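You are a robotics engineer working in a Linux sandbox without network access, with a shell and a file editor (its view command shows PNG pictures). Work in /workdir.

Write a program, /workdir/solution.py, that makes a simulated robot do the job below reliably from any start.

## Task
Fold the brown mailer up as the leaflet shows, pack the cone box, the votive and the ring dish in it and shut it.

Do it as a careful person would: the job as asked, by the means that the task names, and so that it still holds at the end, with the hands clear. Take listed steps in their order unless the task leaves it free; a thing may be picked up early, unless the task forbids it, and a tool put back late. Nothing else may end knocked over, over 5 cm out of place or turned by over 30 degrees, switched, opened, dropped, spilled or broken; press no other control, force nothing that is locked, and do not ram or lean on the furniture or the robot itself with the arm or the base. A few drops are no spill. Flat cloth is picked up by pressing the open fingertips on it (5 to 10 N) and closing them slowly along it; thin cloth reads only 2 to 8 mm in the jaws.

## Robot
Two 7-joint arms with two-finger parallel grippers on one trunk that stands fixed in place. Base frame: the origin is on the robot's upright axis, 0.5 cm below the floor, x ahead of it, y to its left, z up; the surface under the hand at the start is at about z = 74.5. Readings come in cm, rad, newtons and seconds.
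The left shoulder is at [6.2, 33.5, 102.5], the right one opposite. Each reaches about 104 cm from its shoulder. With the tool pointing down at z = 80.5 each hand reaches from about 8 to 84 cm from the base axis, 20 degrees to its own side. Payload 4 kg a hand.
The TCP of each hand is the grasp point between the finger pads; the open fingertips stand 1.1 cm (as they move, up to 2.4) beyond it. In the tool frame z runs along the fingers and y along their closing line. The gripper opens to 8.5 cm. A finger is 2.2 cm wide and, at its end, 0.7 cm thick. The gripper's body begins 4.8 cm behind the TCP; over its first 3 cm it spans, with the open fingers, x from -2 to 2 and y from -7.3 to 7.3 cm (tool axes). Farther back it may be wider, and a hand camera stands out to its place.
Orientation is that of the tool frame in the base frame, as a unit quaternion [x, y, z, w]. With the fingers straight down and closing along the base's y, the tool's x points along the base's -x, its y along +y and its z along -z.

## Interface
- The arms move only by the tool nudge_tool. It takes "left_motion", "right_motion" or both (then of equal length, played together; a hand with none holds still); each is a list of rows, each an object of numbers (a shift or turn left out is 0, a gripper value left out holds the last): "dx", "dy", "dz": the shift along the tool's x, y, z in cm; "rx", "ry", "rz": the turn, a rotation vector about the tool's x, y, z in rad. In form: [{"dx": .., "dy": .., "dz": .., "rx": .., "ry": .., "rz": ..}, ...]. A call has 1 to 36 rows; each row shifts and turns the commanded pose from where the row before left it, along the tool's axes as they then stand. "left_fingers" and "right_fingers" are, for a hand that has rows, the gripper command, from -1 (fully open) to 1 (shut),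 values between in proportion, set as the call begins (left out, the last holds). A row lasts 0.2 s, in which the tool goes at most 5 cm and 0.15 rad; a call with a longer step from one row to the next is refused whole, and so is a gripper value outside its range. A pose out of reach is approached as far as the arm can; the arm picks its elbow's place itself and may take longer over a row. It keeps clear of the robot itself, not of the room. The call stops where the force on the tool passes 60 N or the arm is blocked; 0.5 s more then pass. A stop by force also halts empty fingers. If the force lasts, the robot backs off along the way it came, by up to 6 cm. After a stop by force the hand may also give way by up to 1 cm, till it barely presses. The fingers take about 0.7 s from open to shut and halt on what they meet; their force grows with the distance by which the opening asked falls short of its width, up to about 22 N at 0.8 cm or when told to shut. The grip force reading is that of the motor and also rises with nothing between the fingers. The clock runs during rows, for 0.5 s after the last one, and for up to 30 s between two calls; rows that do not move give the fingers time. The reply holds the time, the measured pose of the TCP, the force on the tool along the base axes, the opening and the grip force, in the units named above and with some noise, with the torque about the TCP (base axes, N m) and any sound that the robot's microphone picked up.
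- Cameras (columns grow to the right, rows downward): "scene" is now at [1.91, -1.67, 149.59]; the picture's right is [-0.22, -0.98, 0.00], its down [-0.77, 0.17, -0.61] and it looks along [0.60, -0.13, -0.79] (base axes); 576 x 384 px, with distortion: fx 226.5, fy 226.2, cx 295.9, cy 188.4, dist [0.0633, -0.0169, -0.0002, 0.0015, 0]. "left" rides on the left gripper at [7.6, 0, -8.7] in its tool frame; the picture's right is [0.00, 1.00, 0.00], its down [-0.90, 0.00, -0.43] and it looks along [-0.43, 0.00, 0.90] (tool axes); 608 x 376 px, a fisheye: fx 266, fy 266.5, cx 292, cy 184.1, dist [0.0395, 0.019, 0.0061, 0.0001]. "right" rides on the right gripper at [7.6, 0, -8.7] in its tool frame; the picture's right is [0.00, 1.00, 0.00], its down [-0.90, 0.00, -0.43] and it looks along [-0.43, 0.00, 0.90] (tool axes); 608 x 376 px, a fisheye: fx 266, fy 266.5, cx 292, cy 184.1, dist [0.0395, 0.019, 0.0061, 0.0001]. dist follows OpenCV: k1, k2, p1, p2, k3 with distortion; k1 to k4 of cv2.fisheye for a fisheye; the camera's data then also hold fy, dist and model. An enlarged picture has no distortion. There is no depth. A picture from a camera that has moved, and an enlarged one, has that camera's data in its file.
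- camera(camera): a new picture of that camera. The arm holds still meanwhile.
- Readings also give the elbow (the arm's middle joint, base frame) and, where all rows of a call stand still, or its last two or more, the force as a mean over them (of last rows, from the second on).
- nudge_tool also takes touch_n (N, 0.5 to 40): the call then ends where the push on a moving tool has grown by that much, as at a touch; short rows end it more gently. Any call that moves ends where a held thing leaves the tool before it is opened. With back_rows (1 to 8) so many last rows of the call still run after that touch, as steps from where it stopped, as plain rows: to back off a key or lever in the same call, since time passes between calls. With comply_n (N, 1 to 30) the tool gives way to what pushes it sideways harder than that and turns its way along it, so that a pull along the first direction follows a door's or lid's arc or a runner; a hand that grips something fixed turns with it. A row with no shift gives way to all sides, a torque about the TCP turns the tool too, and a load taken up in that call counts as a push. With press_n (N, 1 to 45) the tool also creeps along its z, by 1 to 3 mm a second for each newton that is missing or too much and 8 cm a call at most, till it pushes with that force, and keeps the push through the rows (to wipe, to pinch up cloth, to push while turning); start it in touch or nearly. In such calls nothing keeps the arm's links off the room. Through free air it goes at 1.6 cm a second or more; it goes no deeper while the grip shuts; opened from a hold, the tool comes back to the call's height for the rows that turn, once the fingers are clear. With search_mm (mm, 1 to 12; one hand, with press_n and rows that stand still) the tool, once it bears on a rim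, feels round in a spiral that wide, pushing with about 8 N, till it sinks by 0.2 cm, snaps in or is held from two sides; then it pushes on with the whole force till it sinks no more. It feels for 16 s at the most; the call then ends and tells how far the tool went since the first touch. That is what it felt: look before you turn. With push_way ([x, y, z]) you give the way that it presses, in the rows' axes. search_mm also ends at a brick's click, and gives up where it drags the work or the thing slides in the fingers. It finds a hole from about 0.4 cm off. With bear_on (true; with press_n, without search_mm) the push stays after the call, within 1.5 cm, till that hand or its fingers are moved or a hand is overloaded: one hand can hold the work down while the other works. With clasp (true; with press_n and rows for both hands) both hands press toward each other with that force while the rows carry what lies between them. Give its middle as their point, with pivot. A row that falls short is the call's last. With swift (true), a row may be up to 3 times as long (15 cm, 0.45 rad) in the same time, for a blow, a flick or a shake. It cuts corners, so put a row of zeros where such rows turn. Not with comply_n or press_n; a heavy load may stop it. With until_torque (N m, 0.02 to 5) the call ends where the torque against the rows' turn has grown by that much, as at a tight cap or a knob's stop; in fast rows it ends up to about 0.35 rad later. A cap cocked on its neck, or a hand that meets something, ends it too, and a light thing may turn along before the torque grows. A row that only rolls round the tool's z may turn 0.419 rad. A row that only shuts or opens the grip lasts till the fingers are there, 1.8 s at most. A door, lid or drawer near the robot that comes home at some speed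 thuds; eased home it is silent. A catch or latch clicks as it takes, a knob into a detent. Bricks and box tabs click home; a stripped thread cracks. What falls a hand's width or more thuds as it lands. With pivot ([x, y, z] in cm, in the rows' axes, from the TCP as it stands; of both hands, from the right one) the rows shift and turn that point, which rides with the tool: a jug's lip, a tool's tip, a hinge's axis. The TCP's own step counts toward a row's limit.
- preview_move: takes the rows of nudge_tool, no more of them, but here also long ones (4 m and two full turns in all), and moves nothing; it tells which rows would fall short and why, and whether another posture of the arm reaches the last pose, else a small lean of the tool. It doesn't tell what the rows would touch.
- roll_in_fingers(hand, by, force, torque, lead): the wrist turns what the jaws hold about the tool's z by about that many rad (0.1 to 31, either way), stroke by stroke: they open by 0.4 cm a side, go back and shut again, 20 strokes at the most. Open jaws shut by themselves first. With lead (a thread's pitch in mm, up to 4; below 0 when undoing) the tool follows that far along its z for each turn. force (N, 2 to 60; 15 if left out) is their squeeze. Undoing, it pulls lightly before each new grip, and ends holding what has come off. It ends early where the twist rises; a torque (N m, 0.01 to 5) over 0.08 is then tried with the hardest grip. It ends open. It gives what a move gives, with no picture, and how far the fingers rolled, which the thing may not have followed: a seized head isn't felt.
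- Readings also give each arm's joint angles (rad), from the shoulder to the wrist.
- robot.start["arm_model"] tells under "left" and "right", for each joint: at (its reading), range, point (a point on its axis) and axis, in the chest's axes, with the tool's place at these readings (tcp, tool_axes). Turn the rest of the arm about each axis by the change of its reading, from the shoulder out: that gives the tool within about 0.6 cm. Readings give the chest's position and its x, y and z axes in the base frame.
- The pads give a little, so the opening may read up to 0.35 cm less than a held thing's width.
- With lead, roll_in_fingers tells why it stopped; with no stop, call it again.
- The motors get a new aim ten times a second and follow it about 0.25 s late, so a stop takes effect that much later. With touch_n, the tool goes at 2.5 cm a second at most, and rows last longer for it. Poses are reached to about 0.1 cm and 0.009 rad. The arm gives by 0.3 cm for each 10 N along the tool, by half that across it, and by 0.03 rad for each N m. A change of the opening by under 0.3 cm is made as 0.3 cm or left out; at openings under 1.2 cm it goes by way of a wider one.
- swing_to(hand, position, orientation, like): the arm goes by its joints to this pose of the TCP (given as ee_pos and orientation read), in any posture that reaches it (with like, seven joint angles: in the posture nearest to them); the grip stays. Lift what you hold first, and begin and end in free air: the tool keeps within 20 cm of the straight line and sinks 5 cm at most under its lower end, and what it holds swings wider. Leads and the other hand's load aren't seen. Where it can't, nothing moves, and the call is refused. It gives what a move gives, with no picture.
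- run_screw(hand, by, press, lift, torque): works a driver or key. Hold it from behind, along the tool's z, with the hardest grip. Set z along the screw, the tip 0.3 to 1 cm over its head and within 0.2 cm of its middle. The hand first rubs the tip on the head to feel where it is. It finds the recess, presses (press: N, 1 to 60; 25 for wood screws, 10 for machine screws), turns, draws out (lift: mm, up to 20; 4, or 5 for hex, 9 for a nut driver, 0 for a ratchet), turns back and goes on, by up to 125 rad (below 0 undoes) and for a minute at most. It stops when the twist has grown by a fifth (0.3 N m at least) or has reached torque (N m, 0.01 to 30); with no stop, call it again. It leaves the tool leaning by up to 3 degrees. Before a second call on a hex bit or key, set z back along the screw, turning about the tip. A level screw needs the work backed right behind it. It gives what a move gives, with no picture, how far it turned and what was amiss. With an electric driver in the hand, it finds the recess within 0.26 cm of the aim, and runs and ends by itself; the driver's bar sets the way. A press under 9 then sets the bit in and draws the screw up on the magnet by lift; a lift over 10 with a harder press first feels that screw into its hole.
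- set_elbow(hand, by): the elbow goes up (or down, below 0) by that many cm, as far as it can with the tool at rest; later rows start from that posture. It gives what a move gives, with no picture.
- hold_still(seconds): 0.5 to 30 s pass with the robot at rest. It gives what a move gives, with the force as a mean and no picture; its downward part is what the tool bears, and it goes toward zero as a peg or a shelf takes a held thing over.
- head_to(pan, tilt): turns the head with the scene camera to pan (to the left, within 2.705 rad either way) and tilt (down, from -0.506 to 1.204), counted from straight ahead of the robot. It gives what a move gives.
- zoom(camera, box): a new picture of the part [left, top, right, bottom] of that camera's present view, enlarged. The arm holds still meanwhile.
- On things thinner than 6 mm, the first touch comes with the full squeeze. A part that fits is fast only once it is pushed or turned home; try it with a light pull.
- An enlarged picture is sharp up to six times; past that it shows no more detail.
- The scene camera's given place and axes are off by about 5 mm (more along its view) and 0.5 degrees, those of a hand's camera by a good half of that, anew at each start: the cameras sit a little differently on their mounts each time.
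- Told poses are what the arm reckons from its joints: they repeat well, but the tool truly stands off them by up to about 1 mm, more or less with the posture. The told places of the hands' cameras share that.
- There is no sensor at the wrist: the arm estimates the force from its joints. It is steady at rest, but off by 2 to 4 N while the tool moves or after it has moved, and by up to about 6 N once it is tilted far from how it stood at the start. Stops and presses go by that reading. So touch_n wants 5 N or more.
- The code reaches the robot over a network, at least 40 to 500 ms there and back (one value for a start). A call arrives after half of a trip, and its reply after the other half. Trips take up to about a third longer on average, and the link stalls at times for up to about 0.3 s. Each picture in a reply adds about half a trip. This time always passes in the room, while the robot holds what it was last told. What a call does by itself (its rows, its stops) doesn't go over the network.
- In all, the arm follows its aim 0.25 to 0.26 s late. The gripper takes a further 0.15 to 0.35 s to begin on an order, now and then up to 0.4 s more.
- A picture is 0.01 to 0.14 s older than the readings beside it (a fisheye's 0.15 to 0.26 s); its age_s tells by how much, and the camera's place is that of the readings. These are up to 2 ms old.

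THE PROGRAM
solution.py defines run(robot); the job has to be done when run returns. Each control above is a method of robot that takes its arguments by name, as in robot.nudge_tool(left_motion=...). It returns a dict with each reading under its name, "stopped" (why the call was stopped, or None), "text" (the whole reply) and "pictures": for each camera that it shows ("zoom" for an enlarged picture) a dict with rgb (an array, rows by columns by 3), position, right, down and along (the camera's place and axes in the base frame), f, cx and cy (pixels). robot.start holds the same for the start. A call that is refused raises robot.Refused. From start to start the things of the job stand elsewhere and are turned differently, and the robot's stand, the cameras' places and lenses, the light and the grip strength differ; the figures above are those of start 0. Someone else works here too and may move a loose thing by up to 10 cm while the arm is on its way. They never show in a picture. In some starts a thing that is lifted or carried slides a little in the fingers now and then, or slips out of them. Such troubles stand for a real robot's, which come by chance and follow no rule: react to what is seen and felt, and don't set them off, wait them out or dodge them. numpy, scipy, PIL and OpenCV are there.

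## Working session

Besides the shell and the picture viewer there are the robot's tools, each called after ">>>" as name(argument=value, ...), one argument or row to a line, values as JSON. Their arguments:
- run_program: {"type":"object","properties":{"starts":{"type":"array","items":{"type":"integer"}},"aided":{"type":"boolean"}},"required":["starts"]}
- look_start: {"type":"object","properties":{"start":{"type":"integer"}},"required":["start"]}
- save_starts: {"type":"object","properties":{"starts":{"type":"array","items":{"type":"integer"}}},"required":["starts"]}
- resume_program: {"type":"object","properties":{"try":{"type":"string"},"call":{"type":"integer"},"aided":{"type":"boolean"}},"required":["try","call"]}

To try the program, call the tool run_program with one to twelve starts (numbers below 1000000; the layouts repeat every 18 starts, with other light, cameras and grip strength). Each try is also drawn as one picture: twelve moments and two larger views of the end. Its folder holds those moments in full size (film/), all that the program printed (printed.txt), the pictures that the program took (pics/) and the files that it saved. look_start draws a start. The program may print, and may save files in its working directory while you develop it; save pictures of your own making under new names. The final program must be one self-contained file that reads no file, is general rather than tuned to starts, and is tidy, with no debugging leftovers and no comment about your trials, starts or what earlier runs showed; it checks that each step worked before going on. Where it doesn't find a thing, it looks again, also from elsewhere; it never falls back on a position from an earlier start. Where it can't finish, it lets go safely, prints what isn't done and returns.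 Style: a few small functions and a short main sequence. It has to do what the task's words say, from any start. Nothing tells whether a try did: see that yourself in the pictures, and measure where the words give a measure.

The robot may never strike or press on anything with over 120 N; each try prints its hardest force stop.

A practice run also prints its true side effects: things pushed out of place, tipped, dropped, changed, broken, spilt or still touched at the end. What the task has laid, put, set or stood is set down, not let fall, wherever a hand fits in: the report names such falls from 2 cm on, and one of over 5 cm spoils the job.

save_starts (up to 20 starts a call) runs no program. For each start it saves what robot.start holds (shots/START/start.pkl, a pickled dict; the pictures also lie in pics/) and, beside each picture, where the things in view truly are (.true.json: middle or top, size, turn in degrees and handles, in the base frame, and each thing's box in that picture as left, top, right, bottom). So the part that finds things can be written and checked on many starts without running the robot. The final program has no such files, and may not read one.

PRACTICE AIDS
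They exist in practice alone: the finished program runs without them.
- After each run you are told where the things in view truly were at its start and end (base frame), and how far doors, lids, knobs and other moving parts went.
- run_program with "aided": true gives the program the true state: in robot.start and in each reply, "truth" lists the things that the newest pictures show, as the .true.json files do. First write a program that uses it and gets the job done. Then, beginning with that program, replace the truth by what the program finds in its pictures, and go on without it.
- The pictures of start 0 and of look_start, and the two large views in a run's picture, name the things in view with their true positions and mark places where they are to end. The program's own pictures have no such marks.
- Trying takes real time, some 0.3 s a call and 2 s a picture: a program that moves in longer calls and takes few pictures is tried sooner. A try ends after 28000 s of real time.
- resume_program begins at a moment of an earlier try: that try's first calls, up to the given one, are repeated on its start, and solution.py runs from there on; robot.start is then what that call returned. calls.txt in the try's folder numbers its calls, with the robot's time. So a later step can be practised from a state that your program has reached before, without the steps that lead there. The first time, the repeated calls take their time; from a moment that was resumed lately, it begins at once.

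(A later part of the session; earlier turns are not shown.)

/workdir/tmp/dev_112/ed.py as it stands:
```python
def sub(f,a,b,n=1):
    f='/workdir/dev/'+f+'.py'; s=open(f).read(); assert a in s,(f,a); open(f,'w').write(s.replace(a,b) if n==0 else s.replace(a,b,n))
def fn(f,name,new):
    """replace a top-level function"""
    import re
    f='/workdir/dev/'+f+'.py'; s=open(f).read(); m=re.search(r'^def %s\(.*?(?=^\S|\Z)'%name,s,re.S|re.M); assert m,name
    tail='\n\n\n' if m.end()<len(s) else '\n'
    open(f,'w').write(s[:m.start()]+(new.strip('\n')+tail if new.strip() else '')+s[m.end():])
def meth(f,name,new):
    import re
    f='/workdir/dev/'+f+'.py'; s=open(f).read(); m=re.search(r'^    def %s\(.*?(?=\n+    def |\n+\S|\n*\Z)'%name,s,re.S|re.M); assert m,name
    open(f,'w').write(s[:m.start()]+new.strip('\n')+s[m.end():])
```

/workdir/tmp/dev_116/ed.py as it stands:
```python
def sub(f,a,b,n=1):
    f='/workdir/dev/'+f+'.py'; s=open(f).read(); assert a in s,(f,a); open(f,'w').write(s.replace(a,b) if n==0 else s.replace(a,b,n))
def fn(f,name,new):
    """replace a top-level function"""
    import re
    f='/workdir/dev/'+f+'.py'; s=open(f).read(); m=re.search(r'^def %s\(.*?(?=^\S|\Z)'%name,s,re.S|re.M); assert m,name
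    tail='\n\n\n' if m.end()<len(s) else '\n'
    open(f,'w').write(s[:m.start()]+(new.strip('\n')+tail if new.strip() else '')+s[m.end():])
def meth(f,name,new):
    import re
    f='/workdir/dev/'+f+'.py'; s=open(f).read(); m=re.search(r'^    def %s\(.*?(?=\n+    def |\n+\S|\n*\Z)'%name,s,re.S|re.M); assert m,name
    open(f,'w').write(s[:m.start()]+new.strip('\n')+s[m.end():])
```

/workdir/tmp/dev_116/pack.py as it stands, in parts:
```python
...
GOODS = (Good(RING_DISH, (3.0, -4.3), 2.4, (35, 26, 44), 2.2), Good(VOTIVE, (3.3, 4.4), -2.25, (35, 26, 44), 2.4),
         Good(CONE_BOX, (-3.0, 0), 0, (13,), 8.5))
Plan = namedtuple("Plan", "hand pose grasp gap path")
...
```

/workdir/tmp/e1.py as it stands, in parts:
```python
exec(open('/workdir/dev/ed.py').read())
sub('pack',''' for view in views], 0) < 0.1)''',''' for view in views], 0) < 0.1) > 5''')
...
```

```bash
cd /workdir && cat dev/fold.py
```

```text
# ---------------------------------------------------------------- folding

CREASE_TIME = 5.0
LEANS = 0, -8, 8, -16, -24, -32
HINGE_Z, WALL_U, WALL_V, EAR_V, HEIGHT, EAR = 0.15, 6.15, 9.58, 9.25, 6.11, 5.55
LID_HINGE, FLAP_HINGE = vec(6.2, 0, 6.26), vec(6.45, 0, 18.15)


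def outward(hand, **lean):
    """Fingers closing along u, the camera on the hand's own side."""
    return tool(180 + 90 * SIDE[hand], **lean)


def park(rig, hand, ahead=0, wide=0):
    """Takes a hand aside, from where its camera sees the mailer and that side of the table, or tilted to look farther out."""
    side = SIDE[hand]
    places = [[tips_at((ahead + u, v * side, rig.travel + 2), tool(180 - 90 * side, u, (v - 10 - wide) * side))]
              for v in (22, 17) for u in (0, -8, 8, -16)]
    rig.reach(hand, 0, *rig.roomy(hand, places, 3))


def hold_down(rig, hand):
    """Pins the flat blank to the table with the shut fingers."""
    v, lean = (1.5, 25) if hand == "left" else (2.6, -38)
    pins = [[tips_at((3.5, v, 1.8), turn(Z, a * SIDE[hand]) @ outward(hand, v=lean))] for a in (0, -15, 15, 30)]
    rig.reach(hand, 0, *rig.roomy(hand, pins))
    if not rig.touch(hand, -2 * Z):
        raise Trouble("the blank was not felt")
    rig.bear(hand, 42)


def hold_wall(rig, hand, u, v, axes, top=(0, 0, 0), spot=None):
    """Holds the mailer by an upright panel, whose top may stand off its foot, and presses it on the table."""
    way = [tips_at(point, axes, 0.3) for point in (vec(u, v, 5) + top, (u, v, 2.8), (u, v, 1.3))]
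    drawn = carried(rig.to_frame(spot), way[2]) if spot else way[2]
    rig.reach(hand, 3.5, *rig.roomy(hand, [[*way, drawn], [*way, (way[2][0], drawn[1])]]))
    rig.move(hand, way[1])
    rig.grip(hand, 1.3)
    rig.move(hand, way[2])
    rig.touch(hand, -1.5 * Z)
    rig.pinch(hand)
    rig.bear(hand, 30)


def let_go(rig, hand, gap=0.0, away=None):
    if rig.holder and rig.holder[0] == hand:
        rig.ride(None)
    rig.move(hand, rig.pose(hand))
    rig.grip(hand, gap)
    if away:
        rig.move(hand, away, step=0.7)
    rig.rise(hand)


def on_flap(hinge, out, degrees, radius):
    """A point on the back of a flap that is raised by this angle."""
    a = np.radians(degrees)
    return hinge + radius * (np.cos(a) * out + np.sin(a) * Z) + HINGE_Z * (np.sin(a) * out - np.cos(a) * Z)


def pry(rig, hand, hinge, out, length, newtons, then):
    """Lifts a flat flap by its edge with the side of the shut fingers, so that it stays partly up."""
    def finger(degrees, off, up=0.0):
        return tips_at(on_flap(hinge, out, degrees, length) + off * out + up * Z, then[0][1], 0, -out)

    rig.reach(hand, 0, finger(0, -2.2, 1), finger(0, 0.8), finger(52, -1), *then[::4])
    rig.move(hand, finger(0, 0.8, 0.7), step=0.6)
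    idle = rig.force(hand)
    rig.touch(hand, -1.3 * Z)
    table, bite = np.clip(rig.tip(hand)[2], -0.2, 0.2), 0.15
    rig.move(hand, finger(0, 0.7, table + 0.06), finger(0, -bite, table + 0.06), step=0.15)
    length = (rig.tip(hand, -out) - hinge) @ out
    rig.move(hand, finger(0, 0.15, table + 0.06), finger(0, 0.1, table - 0.12), finger(0, -bite, table - 0.08), step=0.1)
    for _ in range(8):
        missing = newtons - (rig.force(hand) - idle) @ out
        log('  edge %.2f z %.2f bite %.2f missing %.1f' % ((rig.tip(hand, -out) - hinge) @ out - length, rig.tip(hand)[2] - table, bite, missing))
        if missing < 1.5:
            break
        bite = min(bite + 0.5, bite + missing / 20, newtons / 8)
        rig.move(hand, finger(0, -bite, table - 0.05), step=0.1)
    more = max(0.35, 0.55 * bite)
    rig.move(hand, *[finger(a, -bite - more * min(1, a / 10), table) for a in 52 * np.linspace(0.1, 1, 20) ** 2])
    rig.wait(1.5)
    rig.move(hand, finger(42, 1.3), finger(20, 1.2))


def behind(hinge, out, length, axes, degrees):
    """The shut fingers pushing on the back of a flap that is raised by this angle."""
    if degrees < 90:
        point = on_flap(hinge, out, degrees, length - 0.25) - np.interp(degrees, [50, 90], [1.5, 1.0]) * Z
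    else:
        point = on_flap(hinge, out, degrees, length - 1.2)
    return tips_at(point, axes, 0, -out)


def crease(rig, hand, way, out):
    """Follows a flap round, holds it there till the crease has set, and lets it back."""
    rig.move(hand, shifted(way[0], 1.4 * out), *way)
    rig.wait(CREASE_TIME)
    back = way[:len(way) // 3:-2]
    rig.move(hand, *back, shifted(back[-1], 1.5 * out))
    rig.rise(hand)


def fold_front_wall(rig, hand):
    side = SIDE[hand]
    way = [behind(vec(-WALL_U, 6.5 * side, HINGE_Z), -X, HEIGHT, tool(180, v=10 * side), a) for a in range(20, 143, 4)]
    pry(rig, hand, vec(-WALL_U, 2 * side, HINGE_Z), -X, HEIGHT, 18, way)
    crease(rig, hand, way, -X)


def fold_front_ear(rig, hand):
    """Sweeps an ear of the standing front wall round into the box, creases it and sets the wall up again."""
    side = SIDE[hand]

    def finger(degrees):
        a = np.radians(degrees)
        axes = tool(90 + 90 * side, -15 * np.cos(a), 15 * side * max(0, np.sin(a)))
        return tips_at((-6.5 + 4.7 * np.sin(a), side * (EAR_V + 4.7 * np.cos(a)), 2), axes)

    way = [finger(a) for a in range(-60, 136, 5)]
    rig.reach(hand, 0, *way[::3])
    rig.move(hand, *way)
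    rig.wait(CREASE_TIME)
    rig.move(hand, *way[:20:-2])
    rig.reach(hand, 0, tips_at((-9.5, 6 * side, 5), tool(180), 0, X))
    rig.shift(hand, 3.2 * X)
    rig.shift(hand, -2.5 * X, step=0.15)
    rig.rise(hand)


def fold_back_ear(rig, hand):
    out = SIDE[hand] * Y
    hinge = vec(8.8, 0, HINGE_Z) + EAR_V * out
    way = rig.roomy(hand, [[behind(hinge, out, EAR, outward(hand, u=lean), a) for a in range(20, 157, 4)] for lean in LEANS])
    pry(rig, hand, hinge, out, EAR, 6, way)
    crease(rig, hand, way, out)


def crease_side(rig, hand):
    """Pries a side's inner wall off the table and creases the outer wall, which then stands half up."""
    out = SIDE[hand] * Y
    arc = (7.5, 11, 14.5, 17.6, 19.3, 20.8, 22), (10.1, 9.7, 8.3, 6, 3, 0.9, 0.6)
    way = [tips_at(v * out + (-1, 0, np.interp(v, *arc)), tool(270), 0, -out) for v in np.linspace(22, 7.5, 30)]
    pry(rig, hand, vec(-1, 0, HINGE_Z) + (WALL_V + 6.3) * out, out, 6.27, 10, way)
    crease(rig, hand, way, out)


def raise_back_wall(rig, hand, start):
    """Takes the back wall by the corner of its ear, turns it up until the ear meets the floor, and eases it back a little."""
    def grasp(degrees, lean):
        axes = tool(0, u=lean + 15 - degrees / 4.5)
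        return tips_at(hinge + turn(Y, -degrees) @ vec(3.8, 0, 5.0) + 0.6 * axes[:, 2], axes)

    hinge, ease = vec(WALL_U, SIDE[hand] * EAR_V, HINGE_Z), turn(Y, 4.5)
    way = rig.roomy(hand, [[grasp(a, lean) for a in range(start, 89, 2)] for lean in LEANS])
    rig.reach(hand, 3, *way[::11])
    rig.pinch(hand)
    rig.move(hand, *way)
    rig.travel = 27
    for _ in range(16):
        before = rig.tip(hand)
        rest = vec(0.8, hinge[1], 1.6) - before
        rig.shift(hand, 0.4 * rest / np.linalg.norm(rest), step=0.2)
        if rig.tip(hand)[2] < 2.3 or rig.tip(hand)[2] > before[2] - 0.1 and rig.force(hand)[2] > 22:
            break
    rig.move(hand, carried((hinge - ease @ hinge, ease), rig.pose(hand)))
    if rig.tip(hand)[2] > 4.2 or not rig.holds(hand):
        raise Trouble("the back wall did not come up")


def roll_side(rig, hand):
    """Stands a side up, sharpens its inner crease by a squeeze, and rolls the inner wall over the ears."""
    def finger(v, z, gap, lean=15):
        return tips_at((np.interp(lean, [15, 36], [-1.5, 2.5]), SIDE[hand] * v, z), tool(180, u=-lean), gap, SIDE[hand] * Y)

    def sweep(gap, *last):
        first = [(17, 13)] if gap else [(23.3, 5.5), (20.7, 5.5)]
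        return [finger(v, z, gap) for v, z in (*first, (17, 8.3), (11, 8.0), (8, 7.8), (6.2, 7.4), (5.7, 6.5), *last)]

    bend, sharpen, roll = sweep(0, (5.7, 5), (5.7, 13)), sweep(6.4, (4, 4), (4, 2.4)), sweep(5.8, (5.7, 5.5))
    closing = (5.4, 5.2, 4.8, 15), (5.4, 3.6, 4.1, 15), (6.4, 2.6, 3.2, 20), (7.4, 2.2, 2.2, 36), (8.2, 1.8, 1.4, 36)
    home, away = finger(8.55, 1.5, 1.4, 36), finger(7.7, 8, 3)
    rig.reach(hand, 0, *bend, *sharpen, *roll, finger(*closing[1]), home, away)
    rig.move(hand, *bend, step=0.7)
    rig.grip(hand, 6.4)
    rig.move(hand, *sharpen, step=0.7)
    slack = rig.gap(hand)
    rig.squeeze(hand, 6.1, 5, lambda: rig.gap(hand) < slack - 0.15)
    rig.grip(hand, 8.2)
    rig.shift(hand, 10.5 * Z)
    rig.grip(hand, 5.8)
    rig.move(hand, *roll, step=0.7)
    for v, z, gap, lean in closing:
        rig.move(hand, finger(v, z, gap, lean), step=0.7)
        rig.grip(hand, gap)
        if rig.gap(hand) > gap + 1.2 or rig.force(hand)[2] > 14:
            break
    else:
        rig.move(hand, home, step=0.3)
        press_tabs(rig, hand)
    let_go(rig, hand, rig.gap(hand) + 2, away)


def press_tabs(rig, hand):
    """Presses the double wall down with the palm while the fingers by turns squeeze it and ease off, till both tabs click."""
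    for gap in [0.65, 1.35] * 5 + [0.65]:
        rig.grip(hand, gap)
        if rig.gap(hand) < 1.5:
            rig.press(hand, 43)
            rig.press(hand, 0 if rig.clicks > 1 else 49)
        rig.wait(2)
        if rig.clicks > 1:
            break


def fold_flap(rig, hand):
    """Turns the tuck flap over by its side edge, then presses it on, leaving it the spring that will hold the lid shut."""
    def grasp(degrees, v=5.9):
        R = turn(Y, -degrees)
        return tips_at(FLAP_HINGE + R @ vec(0, v, 3.8), R @ tool(270, v=87))

    away = grasp(65, 12), tips_at((4, 12, 27), outward(hand, v=25))
    rig.reach(hand, 4, tips_at((6, 14, 27), outward(hand, v=30)), grasp(0, 12), grasp(0), grasp(55), grasp(110), *away)
    rig.move(hand, grasp(0, 12), grasp(0))
    rig.pinch(hand)
    rig.move(hand, *[grasp(a) for a in range(5, 111, 5)])
    rig.wait(CREASE_TIME)
    rig.pinch(hand)
    rig.move(hand, *[grasp(a) for a in range(105, 64, -10)])
    rig.grip(hand, 3)
    rig.move(hand, *away)
    way = [tips_at(FLAP_HINGE + (-ahead, 3, up), outward(hand, v=25)) for ahead, up in ((4.6, 3), (4.6, -2), (3.5, -3.3))]
    rig.reach(hand, 0, *way)
    rig.move(hand, *way, step=0.7)
    rig.wait(CREASE_TIME)
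    rig.move(hand, *way[::-1], step=0.7)
    rig.travel = 21.5


def fold_wing(rig, hand):
    """Sweeps a wing of the standing lid round until it lies against the lid."""
    side = SIDE[hand]

    def finger(degrees):
        u, v = np.interp(degrees, [60, 110, 175], [9, -5, -30]), np.interp(degrees, [60, 140], [14, 26])
        point = vec(6.3, 8.5 * side, 8.6) + turn(Z, side * degrees) @ vec(1.25, 2.6 * side, 0)
        return tips_at(point, tool(180 + side * min(degrees, 115), u, side * v))

    way = [finger(a) for a in range(-30, 176, 5)]
    rig.reach(hand, 0, tips_at((10, 11 * side, 19), tool(180 - 30 * side, -5, 14 * side)), *way[::5], way[19])
    rig.move(hand, *way)
    rig.wait(CREASE_TIME)
    rig.move(hand, *way[:18:-2])
    park(rig, hand)


def tip_lid(rig, hand):
    """Tips the lid forward by its ridge, so that it stays leaning."""
    way = [tips_at(LID_HINGE + turn(Y, -a) @ vec(0.1, 0, 11.2), outward(hand, v=8 * SIDE[hand]), 1.6) for a in range(0, 61, 2)]
    rig.reach(hand, 1.6, shifted(way[0], 2 * Z), way[-1])
    rig.move(hand, *way, step=0.5)
    rig.wait(CREASE_TIME)
    rig.grip(hand, 8.5)


def shut_lid(rig, hand):
    """Presses the leaning lid home with one finger while the other steers the flap in; ends looking across the lid."""
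    def straddle(degrees, gap, lean=0):
        return tips_at(LID_HINGE + turn(Y, -degrees) @ vec(HINGE_Z, 0, 5.5), outward(hand, u=lean, v=8 * SIDE[hand]), gap, -X)

    onto = tips_at((0.5, 0, 18.5), outward(hand), 8), straddle(24, 8, 20), straddle(35, 8, 20), straddle(47, 8, 9)
    stages = (49, 6.8, 7), (53, 5.8, -5), (62, 5.8, -14), (71, 5.8, -14), (74, 6.6, -11), (77, 7.4, -6), (81, 8.5, 0)
    away = shifted(straddle(81, 8.5), 6 * Z), tips_at((-3.5, 13 * SIDE[hand], 13), outward(hand, v=25 * SIDE[hand]), 8.5)
    rig.reach(hand, 8, *onto, straddle(*stages[3]), straddle(90, 8.5), *away)
    rig.move(hand, *onto, step=0.5)
    for degrees, gap, lean in stages:
        rig.move(hand, straddle(degrees, gap, lean), step=0.3)
        rig.grip(hand, gap)
    rig.press(hand, 24)
    rig.wait(2 * CREASE_TIME)
    rig.move(hand, straddle(81, 8.5), step=0.15)
    rig.move(hand, *away)
```

```bash
cd /workdir && cat dev/core.py dev/see.py
```

```text
import re
from collections import namedtuple
from contextlib import suppress
from itertools import product

import cv2
import numpy as np
from scipy import ndimage
from scipy.spatial.distance import cdist
from scipy.spatial.transform import Rotation

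X, Y, Z = np.eye(3)
SIDE = {"left": 1, "right": -1}
OTHER = {"left": "right", "right": "left"}


class Trouble(Exception):
    """A step could not be done."""


# ---------------------------------------------------------------- poses

def vec(*parts):
    return np.array(parts, float)


def turn(axis, degrees):
    """Rotation matrix about an axis of any length."""
    return Rotation.from_rotvec(np.radians(degrees) * np.asarray(axis) / max(np.linalg.norm(axis), 1e-9)).as_matrix()


def heading(way):
    return np.degrees(np.arctan2(way[1], way[0]))


def tool(spin, u=0.0, v=0.0):
    """Fingers down, spun about the vertical, with the wrist leaning toward u and v (degrees)."""
    return turn(np.cross(Z, [u, v, 0]), np.hypot(u, v)) @ turn(Z, spin) @ np.diag([-1.0, 1, -1])


def tip_offset(axes, gap, facing=None):
    """From the TCP to the middle of the fingertips, or to their working edge that faces a given way."""
    x, y, _ = (0, 0, 0) if facing is None else np.asarray(facing) @ axes
    edge = (1.1 * np.sign(x), 0) if abs(x) > abs(y) else (0, -gap / 2 * np.sign(y))
    return axes @ vec(*edge, np.sqrt(5.75 ** 2 - (gap / 2 - 0.57) ** 2) - 3.31)


def tips_at(point, axes, gap=0.0, facing=None):
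    return np.asarray(point, float) - tip_offset(axes, gap, facing), axes


def shifted(pose, way):
    return pose[0] + way, pose[1]


def carried(frame, pose):
    """A pose that is given within a frame, as seen from outside it."""
    return frame[0] + frame[1] @ pose[0], frame[1] @ pose[1]


def in_steps(path, step):
    """Cuts a path into steps that fit a row."""
    way = [path[0]]
    for (p, R), (q, S) in zip(path, path[1:]):
        r = Rotation.from_matrix(R.T @ S).as_rotvec()
        count = 1 + int(max(np.linalg.norm(q - p) / step, np.linalg.norm(r) / 0.14))
        way += [(p + k * (q - p), R @ Rotation.from_rotvec(k * r).as_matrix()) for k in np.arange(1, count + 1) / count]
    return way


def rows(poses):
    """Rows for nudge_tool that lead from each pose to the next."""
    steps = [np.r_[R.T @ (q - p), Rotation.from_matrix(R.T @ S).as_rotvec()] for (p, R), (q, S) in zip(poses, poses[1:])]
    return [dict(zip(("dx", "dy", "dz", "rx", "ry", "rz"), step.tolist())) for step in steps]


# ---------------------------------------------------------------- arms

class Arm:
    """Kinematics of one arm in the base frame, for many postures at once."""

    HAND = np.array([(0, 0, -22, 4), (0, 0, -13, 4.2), (5, 2.5, -15, 2.8), (5, -2.5, -15, 2.8), (8, 0, -10, 2.2),
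                     (-4, 0, -10, 2.3), (0, 4.8, -6, 2.3), (0, -4.8, -6, 2.3), (0, 0, 0, 2.4)])
    RADII = np.r_[[5.5] * 4, [5] * 4, HAND[:, 3]]
    CORNERS = np.r_[1, 2, 3, 4, 3, 2, 2, 2, 0 * HAND[:, 3]]  # how far the joints' housings may stand out of the balls

    def __init__(self, model, chest):
        self.model, self.chest = {key: np.array(value) for key, value in model.items()}, chest

    def shape(self, joints):
        """Points and axes of the joints, and the tool's position and axes."""
        R, t, points, axes = np.tile(np.eye(3), (len(joints), 1, 1)), self.chest, [], []
        for point, axis, angle in zip(self.model["point"], self.model["axis"], (joints - self.model["at"]).T):
            points.append(R @ point + t)
            axes.append(R @ axis)
            R = R @ Rotation.from_rotvec(np.outer(angle, axis)).as_matrix()
            t = points[-1] - R @ point
        return np.stack(points, 1), np.stack(axes, 1), R @ self.model["tcp"] + t, R @ self.model["tool_axes"].T

    def solve(self, pose, joints, rounds):
        """Moves postures to a pose by the least joint motion, as the robot does; also gives what they miss it by."""
        for _ in range(rounds):
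            points, axes, tcp, R = self.shape(joints)
            miss = np.hstack([(pose[0] - tcp) / 30, Rotation.from_matrix(pose[1] @ R.swapaxes(1, 2)).as_rotvec()])
            J = np.concatenate([np.cross(axes, tcp[:, None] - points) / 30, axes], 2)
            step = (J @ np.linalg.solve(J.swapaxes(1, 2) @ J + 1e-4 * np.eye(6), miss[..., None]))[..., 0]
            joints = joints + step / np.maximum(1, np.abs(step).max(1, keepdims=True) / 0.4)
        return joints, np.linalg.norm(miss, axis=1)

    def balls(self, joints):
        """Middles of balls that cover the arm and the hand."""
        points, _, tcp, R = self.shape(joints)
        limbs = [points[:, a] + k * (points[:, a + 2] - points[:, a]) for a in (1, 3) for k in (0.25, 0.5, 0.75, 1)]
        return np.concatenate([np.stack(limbs, 1), tcp[:, None] + self.HAND[:, :3] @ R.swapaxes(1, 2)], 1)

    def play(self, joints):
        """How far the joints are from their ends, not counting the stretch in which the robot swings the elbow to spare them."""
        low, high = self.model["range"].T
        play = np.minimum(joints - low, high - joints)
        return (play - np.clip(play, 0, (0.35, 0, 0.35, 0, 0.35, 0, 0))).min(1)


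class Rig:
    """The robot, driven in the mailer's frame: u toward the lid, v to the left, z up from the table."""

    def __init__(self, robot):
        self.robot, self.state = robot, robot.start
        self.arms = {hand: Arm(robot.start["arm_model"][hand], vec(*robot.start["chest position"])) for hand in SIDE}
        self.origin, self.axes = vec(50, 0, 74.5), np.eye(3)
        self.aim = {hand: self.reading(hand) for hand in SIDE}
        self.holder, self.clicks = None, 0
        self.wall = Y, -100.0
        self.travel = 11.0

    def reading(self, hand):
        return vec(*self.state[hand + "_ee_pos"]), Rotation.from_quat(self.state[hand + "_orientation"]).as_matrix()

    def joints(self, hand):
        return np.array([self.state[hand + "_joint angles"]])

    def to_base(self, pose):
        return carried((self.origin, self.axes), pose)

    def to_frame(self, pose):
        return self.axes.T @ (pose[0] - self.origin), self.axes.T @ pose[1]

    def pose(self, hand):
        return self.to_frame(self.reading(hand))

    def gap(self, hand):
        return self.state[hand + "_gripper_width"]

    def holds(self, hand, newtons=3.5):
        return self.gap(hand) > 0.12 and self.state[hand + "_grasp_force"] > newtons

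    def tip(self, hand, facing=None):
        position, axes = self.pose(hand)
        return position + tip_offset(axes, self.gap(hand), facing)

    def force(self, hand):
        return self.axes.T @ self.state[hand + "_contact_force"]

    def ride(self, hand):
        """From now on the frame goes along with this hand, which holds the mailer."""
        self.holder = hand and (hand, self.tip(hand), self.pose(hand)[1][:, 1])

    def place(self, pose):
        """Sets the frame to the mailer's pose as seen."""
        self.origin, self.axes = pose
        self.ride(self.holder and self.holder[0])

    def take(self, reply):
        self.state = reply
        self.clicks += reply["text"].count("click")
        if self.holder:
            hand, tip, across = self.holder
            self.axes = self.axes @ turn(Z, np.degrees(np.arcsin(np.cross(across, self.pose(hand)[1][:, 1])[2])))
            self.origin[:2] += (self.axes @ (self.tip(hand) - tip))[:2]

    def go(self, hand, path, step, **options):
        """Runs a hand through poses and gives why it stopped early; card that flicks past the fingers or jolts the holder doesn't count."""
        path = [self.to_base(pose) for pose in path]
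        for _ in range(20):
            way = in_steps([self.aim[hand], *path], step)
            self.take(self.robot.nudge_tool(**{hand + "_motion": rows(way[:37])}, **options))
            why = "out of reach" if "out of reach" in self.state["text"] else self.state["stopped"]
            hitch = re.search(rf"row (\d+).*(left the tool|{OTHER[hand]} hand.: the force)", self.state["text"])
            self.aim[hand] = self.reading(hand) if why else way[:37][-1]
            path = way[int(hitch[1]) if hitch else 37:]
            if hitch and self.holder and "force" in hitch[2]:
                self.bear(self.holder[0], 35)
            if not hitch and (why or not path):
                break
        return why

    def move(self, hand, *path, step=4.5, **options):
        why = self.go(hand, path, step, **options)
        if why == "out of reach" or why and np.linalg.norm(self.pose(hand)[0] - path[-1][0]) > 1:
            raise Trouble(f"the {hand} hand was stopped: {why}")

    def touch(self, hand, way, newtons=5.0, step=0.12):
        """Feels along `way`; tells whether the hand met something."""
        return "force" in (self.go(hand, [shifted(self.to_frame(self.aim[hand]), way)], step, touch_n=newtons) or "")

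    def shift(self, hand, way, **options):
        self.move(hand, shifted(self.to_frame(self.aim[hand]), way), **options)

    def rise(self, hand):
        """Draws the hand straight up until its fingertips are at the travelling height."""
        if self.tip(hand)[2] < self.travel - 0.5:
            self.move(hand, self.above(self.pose(hand)))

    def grip(self, hand, gap):
        self.take(self.robot.nudge_tool(**{hand + "_motion": [{"dz": 0.0}], hand + "_fingers": max(-1.0, float(1 - gap / 4.25))}))

    def squeeze(self, hand, first, last, enough):
        """Closes in small steps from one opening toward another; tells whether it was enough."""
        for gap in np.arange(first, last, -0.32):
            self.grip(hand, gap)
            if enough():
                return True
        return False

    def shut(self, hand):
        """Shuts the fingers, anew where they stall short of their force; tells whether they hold something."""
        self.grip(hand, 0)
        for _ in range(2):
            if self.state[hand + "_grasp_force"] < 14.5:
                self.grip(hand, self.gap(hand) + 1)
                self.grip(hand, 0)
        return self.holds(hand)

    def pinch(self, hand):
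        if not self.shut(hand):
            raise Trouble(f"the {hand} hand missed the card")

    def press(self, hand, newtons):
        """Pushes down in small steps until the hand feels this force."""
        for _ in range(16):
            if np.linalg.norm(self.force(hand)) < newtons:
                self.go(hand, [shifted(self.to_frame(self.aim[hand]), -0.3 * Z)], 0.2)

    def bear(self, hand, newtons):
        """Presses down and keeps doing so; the frame then goes along with this hand."""
        down = self.aim[hand][1].T @ -Z
        self.take(self.robot.nudge_tool(**{hand + "_motion": [{"dz": 0.0}] * 4}, press_n=newtons, bear_on=True, push_way=down.tolist()))
        self.aim[hand] = self.reading(hand)[0] - 0.04 * newtons * Z, self.aim[hand][1]
        self.ride(hand)

    def wait(self, seconds):
        self.take(self.robot.hold_still(seconds=seconds))

    def room(self, hand, joints):
        """How far postures keep from the wall, the trunk and shoulder, the other arm, the joints' ends and full stretch (cm)."""
        arm, other = self.arms[hand], OTHER[hand]
        balls, others = arm.balls(joints), self.arms[other].balls(self.joints(other))[0]
        (x, y, z), shoulder = balls.transpose(2, 0, 1), arm.model["point"][0]
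        gaps = [balls @ self.wall[0] - self.wall[1] - Arm.CORNERS, np.hypot(x + 2, y) - 8, np.maximum(x - 14, z - 90),
                np.where(Arm.RADII < 5, np.hypot(x - shoulder[0], y - shoulder[1]) - 9, np.inf),
                (cdist(balls.reshape(-1, 3), others) - Arm.RADII).min(1).reshape(x.shape) - 1]
        return np.min([(np.min(gaps, 0) - Arm.RADII).min(1), 25 * arm.play(joints), 12 * joints[:, 3] ** 2 - 1], 0)

    def follow(self, hand, path, joints):
        """The room and the wrist's bend at each step, as rows lead postures down to a path, along it and up again."""
        rooms, bends = [], []
        for pose in in_steps([self.above(path[0]), *path, self.above(path[-1])], 4.0):
            joints, miss = self.arms[hand].solve(self.to_base(pose), joints, 2)
            rooms.append(np.minimum(self.room(hand, joints), np.where(miss < 0.05, np.inf, -2 * np.tanh(5 * miss))))
            bends.append(np.abs(joints[:, 5]))
        return rooms, bends

    def route(self, hand, path, stoop=0.0):
        """The postures by which to swing to a path so that the arm has most room there and along it, and that room."""
        arm, now, here, there = self.arms[hand], self.joints(hand), self.reading(hand)[0], self.to_base(self.above(path[0]))
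        aim = -SIDE[hand] * np.radians(heading(there[0] - arm.model["point"][1]))
        seeds = vec(aim, 0.6, 0, 1.5, 0, 0.8, 0) + np.random.default_rng(0).uniform(-1, 1, (150, 7)) * (1.2, 0.6, 1.5, 0.5, 2, 1, 3)
        joints = (arm.solve(there, np.vstack([now, seeds]), 25)[0] + np.pi) % (2 * np.pi) - np.pi
        change, route, (rooms, bends) = joints - now, [], self.follow(hand, path, joints)
        for k in np.arange(1, 13) / 12:
            level, (position, axes) = here[2] + k * (there[0][2] - here[2]), arm.shape(now + k * change)[2:]
            between, miss = arm.solve((np.maximum(position, (-np.inf, -np.inf, level)), axes), now + k * change, 3)
            sound = (miss < 0.02) & (arm.balls(between)[..., 2].min(1) > level - 1) & (np.abs(joints[:, 1]) >= stoop)
            rooms.append(np.where(sound, self.room(hand, between) + max(0, 3 - self.room(hand, now)[0]), -20))
            route.append(between)
        cost = np.abs(joints[:, 2] + 0.2) + 0.3 * np.abs(change[:, :6]).max(1) + (joints[:, 5] < 0)
        cramp = np.interp(rooms, [-20, -0.2, 0, 2, 7], [99, 20, 7, 2, 0])
        best = np.argmin(cost + cramp.max(0) + cramp.mean(0) + np.interp(np.min(bends, 0), [0, 0.3], [8, 0]))
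        stride = 12 // min(4, 1 + int(np.abs(change[best, :6]).max() / 0.5))
        return np.array(route)[stride - 1::stride, best], np.min(rooms, 0)[best]

    def roomy(self, hand, paths, ample=1.0):
        """The first of several paths that leaves the arm ample room, else the best of them."""
        rooms = []
        while len(rooms) < len(paths) and max(rooms, default=0) < ample:
            rooms.append(self.route(hand, paths[len(rooms)])[1])
        return paths[np.argmax(rooms)]

    def above(self, pose):
        return shifted(pose, max(0.0, self.travel - pose[0][2] - tip_offset(pose[1], 0)[2]) * Z)

    def swing(self, hand, route):
        """Goes through postures by the joints, or by rows where the robot finds no such way."""
        for joints, position, axes in zip(route, *self.arms[hand].shape(route)[2:]):
            try:
                self.take(self.robot.swing_to(hand=hand, position=position.tolist(), like=joints.tolist(),
                                              orientation=Rotation.from_matrix(axes).as_quat().tolist()))
            except self.robot.Refused:
                turns = self.arms[hand].shape(np.linspace(self.joints(hand)[0], joints, 8))[3]
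                self.move(hand, *map(self.to_frame, zip(np.linspace(self.reading(hand)[0], position, 8), turns)))
            self.aim[hand] = self.reading(hand)
            if "left the tool" not in (self.state["stopped"] or "left the tool"):
                raise Trouble(f"the {hand} arm was stopped: {self.state['stopped']}")

    def unwind(self, hand):
        """Brings an arm whose shoulder is bent over backward into the usual posture."""
        now = self.joints(hand)[0]
        if now[1] < 0:
            self.swing(hand, np.linspace(now, [0.1, 0.1, 0, 1.7, 0, 1.35, now[6]], 4)[1:])

    def reach(self, hand, gap, *path):
        """Brings the hand over the work to the first pose of a path, in a posture that suits the rest of it."""
        self.rise(hand)
        if abs(self.gap(hand) - gap) > 0.15:
            self.grip(hand, gap)
        for stoop in (0, 0.08):  # with the upper arm bolt upright, a swing may end in another posture than asked
            route, room = self.route(hand, path, stoop)
            log('   room %.1f' % room, len(route), route[-1], 'STOOP' if stoop else '')
            if room < -3:
                raise Trouble(f"the {hand} arm has no room for its next move")
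            self.swing(hand, route)
            if abs(route[-1][1]) > 0.08 or np.min(self.follow(hand, path, self.joints(hand))[0]) > min(0, room - 1):
                break
        self.move(hand, self.above(path[0]), path[0])


# ---------------------------------------------------------------- seeing

CAMERAS = "left", "right", "scene"
CARD, TEAL, PURPLE, YELLOW = (0.35, -0.15), (-0.35, 0.12), (0.29, 0.36), (0.38, -0.54)


def mirrored(*half):
    return np.array([(u, -v) for u, v in half] + list(half[::-1]))


def regular(corners, radius):
    angles = np.arange(corners) * 2 * np.pi / corners
    return radius * np.c_[np.cos(angles), np.sin(angles)]


Shape = namedtuple("Shape", "name outline height tint symmetry")
BLANK = Shape("flat mailer", mirrored(
    (-12.3, 1), (-12.3, 9.2), (-12, 12.4), (-10.6, 14.85), (-6.4, 14.85), (-6.4, 15.7), (-5.97, 15.7), (-5.68, 22.2),
    (5.68, 22.2), (5.97, 15.7), (6.4, 15.7), (6.4, 14.85), (10.6, 14.85), (12, 12.4), (12.35, 8.5), (13.2, 10.3),
    (14.8, 11.9), (17.6, 13.6), (21.75, 13.6), (23.65, 8.5), (24.3, 7.95), (28.6, 7.95), (29.8, 6.8)), 0.3, CARD, 360)
RIGHT_SIDE = Shape("right side", BLANK.outline[4:12], 0.3, CARD, 360)
BOX = Shape("mailer", mirrored((-6.35, 9.73), (6.35, 9.73)), 6.4, CARD, 180)
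CONE_BOX = Shape("cone box", mirrored((-2, 3.5), (2, 3.5)), 2.0, TEAL, 180)
VOTIVE = Shape("votive", regular(24, 2.7), 2.2, PURPLE, 30)
RING_DISH = Shape("ring dish", regular(6, 3.1), 1.8, YELLOW, 60)


def tints(picture):
    """Per pixel: the logarithms of red and of blue over green, which shadows leave alone."""
    logs = np.log(cv2.GaussianBlur(np.float32(picture["rgb"]), (0, 0), 0.9) + 4)
    return logs[..., [0, 2]] - logs[..., [1]]


def table_tint(picture):
    """How a camera renders the table, which is the greenest large area in view."""
    pixels = tints(picture).reshape(-1, 2)
    tint = np.median(pixels[pixels @ (2, 1) <= np.percentile(pixels @ (2, 1), 7)], 0)
    for _ in range(3):
        tint = np.median(pixels[np.linalg.norm(pixels - tint, axis=1) < 0.1], 0)
    return tint


class View:
    """A picture as tints less the table's, and its camera with a corrected mount."""

    def __init__(self, camera, picture, mount, table):
        self.camera, self.picture, self.mount, self.tints = camera, picture, mount, tints(picture) - table

    def place(self):
        axes = np.array([self.picture[key] for key in ("right", "down", "along")]).T
        return self.picture["position"] + axes @ self.mount[:3], axes @ Rotation.from_rotvec(self.mount[3:]).as_matrix()

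    def pixels(self, points):
        lens, (position, axes) = self.picture, self.place()
        seen = (points - position) @ axes
        flat = seen[..., :2] / np.maximum(seen[..., 2:], 1e-3)
        radius, k = np.linalg.norm(flat, axis=-1, keepdims=True) + 1e-9, np.r_[lens.get("dist", ()), np.zeros(4)]
        if lens.get("model") == "fisheye":
            flat = flat * np.arctan(radius) / radius * np.polyval([*k[3::-1], 1], np.arctan(radius) ** 2)
        else:
            flat = flat * np.polyval([*k[1::-1], 1], np.minimum(radius, 1.6) ** 2)
        return flat * (lens["f"], lens.get("fy", lens["f"])) + (lens["cx"], lens["cy"])

    def shows(self, points, tint):
        """Per point: near 1 where the picture has this tint, near -1 where it shows the table, else 0."""
        where = np.moveaxis(self.pixels(points), -1, 0)[::-1]
        red, blue = (ndimage.map_coordinates(self.tints[..., i], where, order=1, cval=9) for i in (0, 1))
        size = np.hypot(*tint)
        along, off = (red * tint[0] + blue * tint[1]) / size, (red * tint[1] - blue * tint[0]) / size
        return np.clip(4 * along / size - 2, -1, 1) * ((np.abs(off) < 0.11) & (along > -0.14) & (along < 2.5 * size))


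def placed(outline, pose):
    return pose[0] + np.c_[outline, np.zeros(len(outline))] @ pose[1].T


def grid(cell, z):
    """Points all over the area that the arms reach."""
    x, y = np.mgrid[5:115:cell, -80:80:cell]
    return np.dstack([x, y, 0 * x + z])


def search(views, shape, middle, radius=100.0):
    """The rough pose of a thing on the table round a point, and how well it matches there."""
    cell, lettering = (1.0, 1) if shape is BLANK else (0.45, 5)
    points = grid(cell, middle[2])
    top = sum(ndimage.grey_closing(view.shows(points + 0.7 * shape.height * Z, shape.tint), lettering) for view in views)
    half, found = int(np.linalg.norm(shape.outline, axis=1).max() / cell) + 6, []
    for yaw in range(-shape.symmetry // 2, shape.symmetry // 2, 3):
        corners = placed(shape.outline / cell, (half, turn(Z, yaw)))[:, 1::-1]
        inside = cv2.fillPoly(np.zeros((2 * half + 1,) * 2, np.float32), [np.int32(corners.round())], 1)
        around = cv2.dilate(inside, np.ones((11, 11))) - cv2.dilate(inside, np.ones((3, 3)))
        within, without = (cv2.filter2D(np.float32(top.clip(-1, 1)), -1, mask / mask.sum()) for mask in (inside, around))
        match = within * (1 - without) / 2 * (np.linalg.norm(points - middle, axis=2) < radius)
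        found.append((match.max(), match.argmax(), yaw))
    score, index, yaw = max(found)
    return (points.reshape(-1, 3)[index], turn(Z, yaw)), score


def edges(view, shape, pose, span):
    """Points of a thing's outline that the view shows against the table, the way that they are off, and how far."""
    corners = placed(shape.outline, pose)
    sides = [(a, b - a, int(np.linalg.norm(b - a) / 0.4)) for a, b in zip(corners, np.roll(corners, -1, 0))]
    points = np.array([a + (i + 0.5) / count * side for a, side, count in sides for i in range(count)])
    along = np.array([side / np.linalg.norm(side) for _, side, count in sides for _ in range(count)])
    out, eye = np.cross(along, Z), view.place()[0]
    points[np.sum((points - eye) * out, 1) > 0, 2] += shape.height
    steps = np.arange(-span - 0.5, span + 0.5, 0.04)
    profiles = view.shows(points[:, None] + steps[:, None] * out[:, None], shape.tint)
    contrast = ndimage.correlate1d(profiles, np.sign(np.arange(12, -13, -1)) / 24, mode="constant")
    normals = np.cross(points - eye, along)
    normals /= np.linalg.norm(normals, axis=1, keepdims=True)
    clear = contrast.max(1) > 0.6
    return points[clear], normals[clear], (steps[contrast.argmax(1)] * np.sum(normals * out, 1))[clear]


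class Eyes:
    """The three cameras."""

    def __init__(self, robot):
        self.robot, self.mounts = robot, np.zeros((3, 6))
        self.tables = {camera: table_tint(robot.start["pictures"][camera]) for camera in CAMERAS}
        self.first = [self.view(camera, robot.start["pictures"][camera]) for camera in CAMERAS]

    def view(self, camera, picture):
        return View(camera, picture, self.mounts[CAMERAS.index(camera)], self.tables[camera])

    def look(self, *cameras):
        return [self.view(camera, self.robot.camera(camera=camera)["pictures"][camera]) for camera in cameras or CAMERAS]

    def fit(self, views, shape, pose, mounts=False):
        """Refines a pose by the outline, on request also the cameras' mounts; counts the points that agree."""
        doubt = np.r_[10, 10, 1, mounts * np.kron([1, 1, 2], [0.25] * 3 + [0.004] * 3)]
        for span in (2, 1.2, 0.6, 0.6):
            lines, offs = [], []
            for view in views:
                (points, normals, off), (eye, axes) = edges(view, shape, pose, span), view.place()
                by_mount = np.kron(np.array(CAMERAS) == view.camera, np.c_[normals @ axes, np.cross(points - eye, normals) @ axes])
                lines += [np.c_[normals[:, :2], np.cross(points - pose[0], normals)[:, 2], -by_mount] * doubt]
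                offs += [off]
            lines, offs, step = np.vstack(lines), np.concatenate(offs), np.zeros(len(doubt))
            for scale in np.geomspace(span, 0.12, 6):
                weighted = lines.T / (1 + ((offs - lines @ step) / scale) ** 2)
                step = np.linalg.solve(weighted @ lines + 0.3 * np.eye(len(doubt)), weighted @ offs)
            change = step * doubt
            pose = pose[0] + vec(*change[:2], 0), turn(Z, np.degrees(change[2])) @ pose[1]
            self.mounts += change[3:].reshape(3, 6)
        return pose, np.sum(np.abs(offs - lines @ step) < 0.15)

    def best_fit(self, views, shape, guesses):
        return max((self.fit(views, shape, guess) for guess in guesses), key=lambda fit: fit[1])[0]


def bare(views, points):
    """Per point: whether any view shows the bare table there, and none the cone box, which is of a like colour."""
    return (np.min([view.shows(points, CARD) for view in views], 0) < -0.9) & (np.max([view.shows(points, TEAL) for view in views], 0) < 0.9)


def find_wall(views, table):
    """The room's wall as normal and offset: it runs along the table's right edge."""
    points = grid(0.5, table)
    green, found = points[ndimage.binary_opening(bare(views, points), iterations=6)], []
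    for yaw in range(-45, 46):
        distance = green @ turn(Z, yaw)[:, 1]
        found.append((np.sum(np.exp((distance.min() - distance) / 1.5)), yaw, distance.min()))
    _, yaw, offset = max(found)
    return turn(Z, yaw)[:, 1], offset - 1
```

```bash
cd /workdir && python3 - <<'E'
exec(open('/workdir/dev/ed.py').read()); sub('pack','(-3.0, 0)','(-2.65, 0)')
E
grep -n "CONE_BOX, (" dev/pack.py; ls -d */ | head -30; ls runs 2>/dev/null | tail -5; d=$(ls -d */116_start33* 2>/dev/null | head -1); echo $d; tail -5 $d/calls.txt
```

```text
7:         Good(CONE_BOX, (-2.65, 0), 0, (13,), 8.5))
__pycache__/
dev/
pics/
runs/
shots/
start0/
tmp/
116_start340
116_start341
117_start338
118_start338
119_start338
runs/116_start330
580 1450.2 s nudge_tool
581 1452.2 s nudge_tool
582 1452.5 s camera
583 1453.1 s camera
584 1453.6 s camera
```

```bash
cd /workdir && for d in runs/112_* runs/116_*; do echo $d $(tail -1 $d/calls.txt); done; cat dev/d18; timeout 560 dev/d18 2>&1 | tail -22 | cut -c1-200
```

```text
runs/112_start318 596 1563.5 s camera
runs/112_start319 593 1317.7 s camera
runs/112_start320 609 1461.0 s camera
runs/112_start321 621 1564.2 s camera
runs/112_start322 591 1327.0 s camera
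runs/112_start323 571 1382.0 s camera
runs/112_start324 567 1269.4 s camera
runs/112_start325 641 1425.6 s camera
runs/112_start326 631 1300.4 s nudge_tool
runs/112_start327 565 1296.8 s camera
runs/112_start328 600 1359.2 s camera
runs/112_start329 560 1398.3 s camera
runs/116_start330 584 1453.6 s camera
runs/116_start331 594 1530.1 s camera
runs/116_start332 569 1266.1 s camera
runs/116_start333 580 1346.8 s camera
runs/116_start334 620 1374.7 s camera
runs/116_start335 552 1392.3 s camera
runs/116_start336 571 1288.7 s camera
runs/116_start337 577 1304.2 s camera
runs/116_start338 814 1695.6 s nudge_tool
runs/116_start339 559 1366.0 s camera
runs/116_start340 596 1475.5 s camera
runs/116_start341 566 1388.8 s camera
#!/bin/bash
cd /workdir; export OMP_NUM_THREADS=1; python3 tmp/d7.py 0 1 2 3 4 5 6 7 8 > tmp/o0 2>&1 & python3 tmp/d7.py 9 10 11 12 13 14 15 16 17 > tmp/o1 2>&1; wait; cat tmp/o0 tmp/o1 | sed 's/\. / /g; s/\.\]/]/g; s/\[ */[/g; s/  */ /g'
0 [47 -16] > [53 -5] 5 S[53 -8]5 
1 [36 -20] > [48 -9] 5 S[48 -9]5 
2 [40 -21] > [53 -6] 5 S[53 -6]5 [cone r [-1 -40] y32 l10 STAGE [-3 -17]] 
3 [48 -6] > [53 -4] 5 S[53 -4]5 
4 [46 -16] > [53 -9] 5 S[53 -9]5 [cone r [-5 -39] y42 l10 STAGE [-3 -17]] 
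5 [45 -10] > [53 -4] 5 S[53 -4]5 
6 [40 -19] > [53 -13] 5 S[48 -12]0 worst -0.5 job/fold_back_wall/park.r ('play', -0.5)
7 [47 -19] > [53 -4] 5 S[53 -4]5 [cone r [-3 -43] y92 l15 STAGE [-13 0]] 
8 [33 -9] > [52 -13] 5 S[48 -11]0 
9 [43 -7] > [53 -6] 5 S[53 -6]5 
10 [55 20] > [55 11] 5 survey.r -0.3 (Splay, 5.0); S[55 13]15 worst -0.3 job/survey/park.r ('play', 5.0)
11 [43 -7] > [53 -4] 5 S[53 -4]5 
12 [56 2] > [53 -4] 5 S[53 -1]5 worst -0.2 fold_sides/lock_side/roll_side.r ('mast', (-0.2, 2.0))
13 [56 2] > [53 -4] 5 S[53 -4]5 [ring r [17 -21] y22 l10 STAGE [-3 -17]] worst -1.8 job/survey/park.r ('wall', (-1.8, 3.0))
14 [51 -19] > [53 -4] 5 S[53 -4]5 back_ear.l -0.1 (other, (0.5, 13, 13.0)); [cone r [-8 -40] y38 l10 STAGE [-3 -17]] 
15 [52 -12] > [53 -4] 5 S[53 -4]5 hold_wall.l 0.1 (Sother, (0.1, 11, 5.0)); worst -0.9 fold_back_wall/let_go/rise.l ('other', (-0.9, 13.0, 5.0))
16 [38 -25] > [53 -13] 5 S[53 -16]5 
17 [44 -16] > [53 -4] 5 S[53 -4]5 
```

```bash
cd /workdir && dev/final && cp solution.py tmp/final_120.py && mkdir -p tmp/dev_120 && cp dev/{core,see,fold,pack,main}.py tmp/dev_120/ && diff tmp/final_116.py solution.py
```

```text
 1139  6725 52988 solution.py
364:    logs = np.log(cv2.GaussianBlur(np.float32(picture["rgb"]), (0, 0), 0.9) + 4)
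792c792
<          Good(CONE_BOX, (-3.0, 0), 0, (13,), 8.5))
---
>          Good(CONE_BOX, (-2.65, 0), 0, (13,), 8.5))
```

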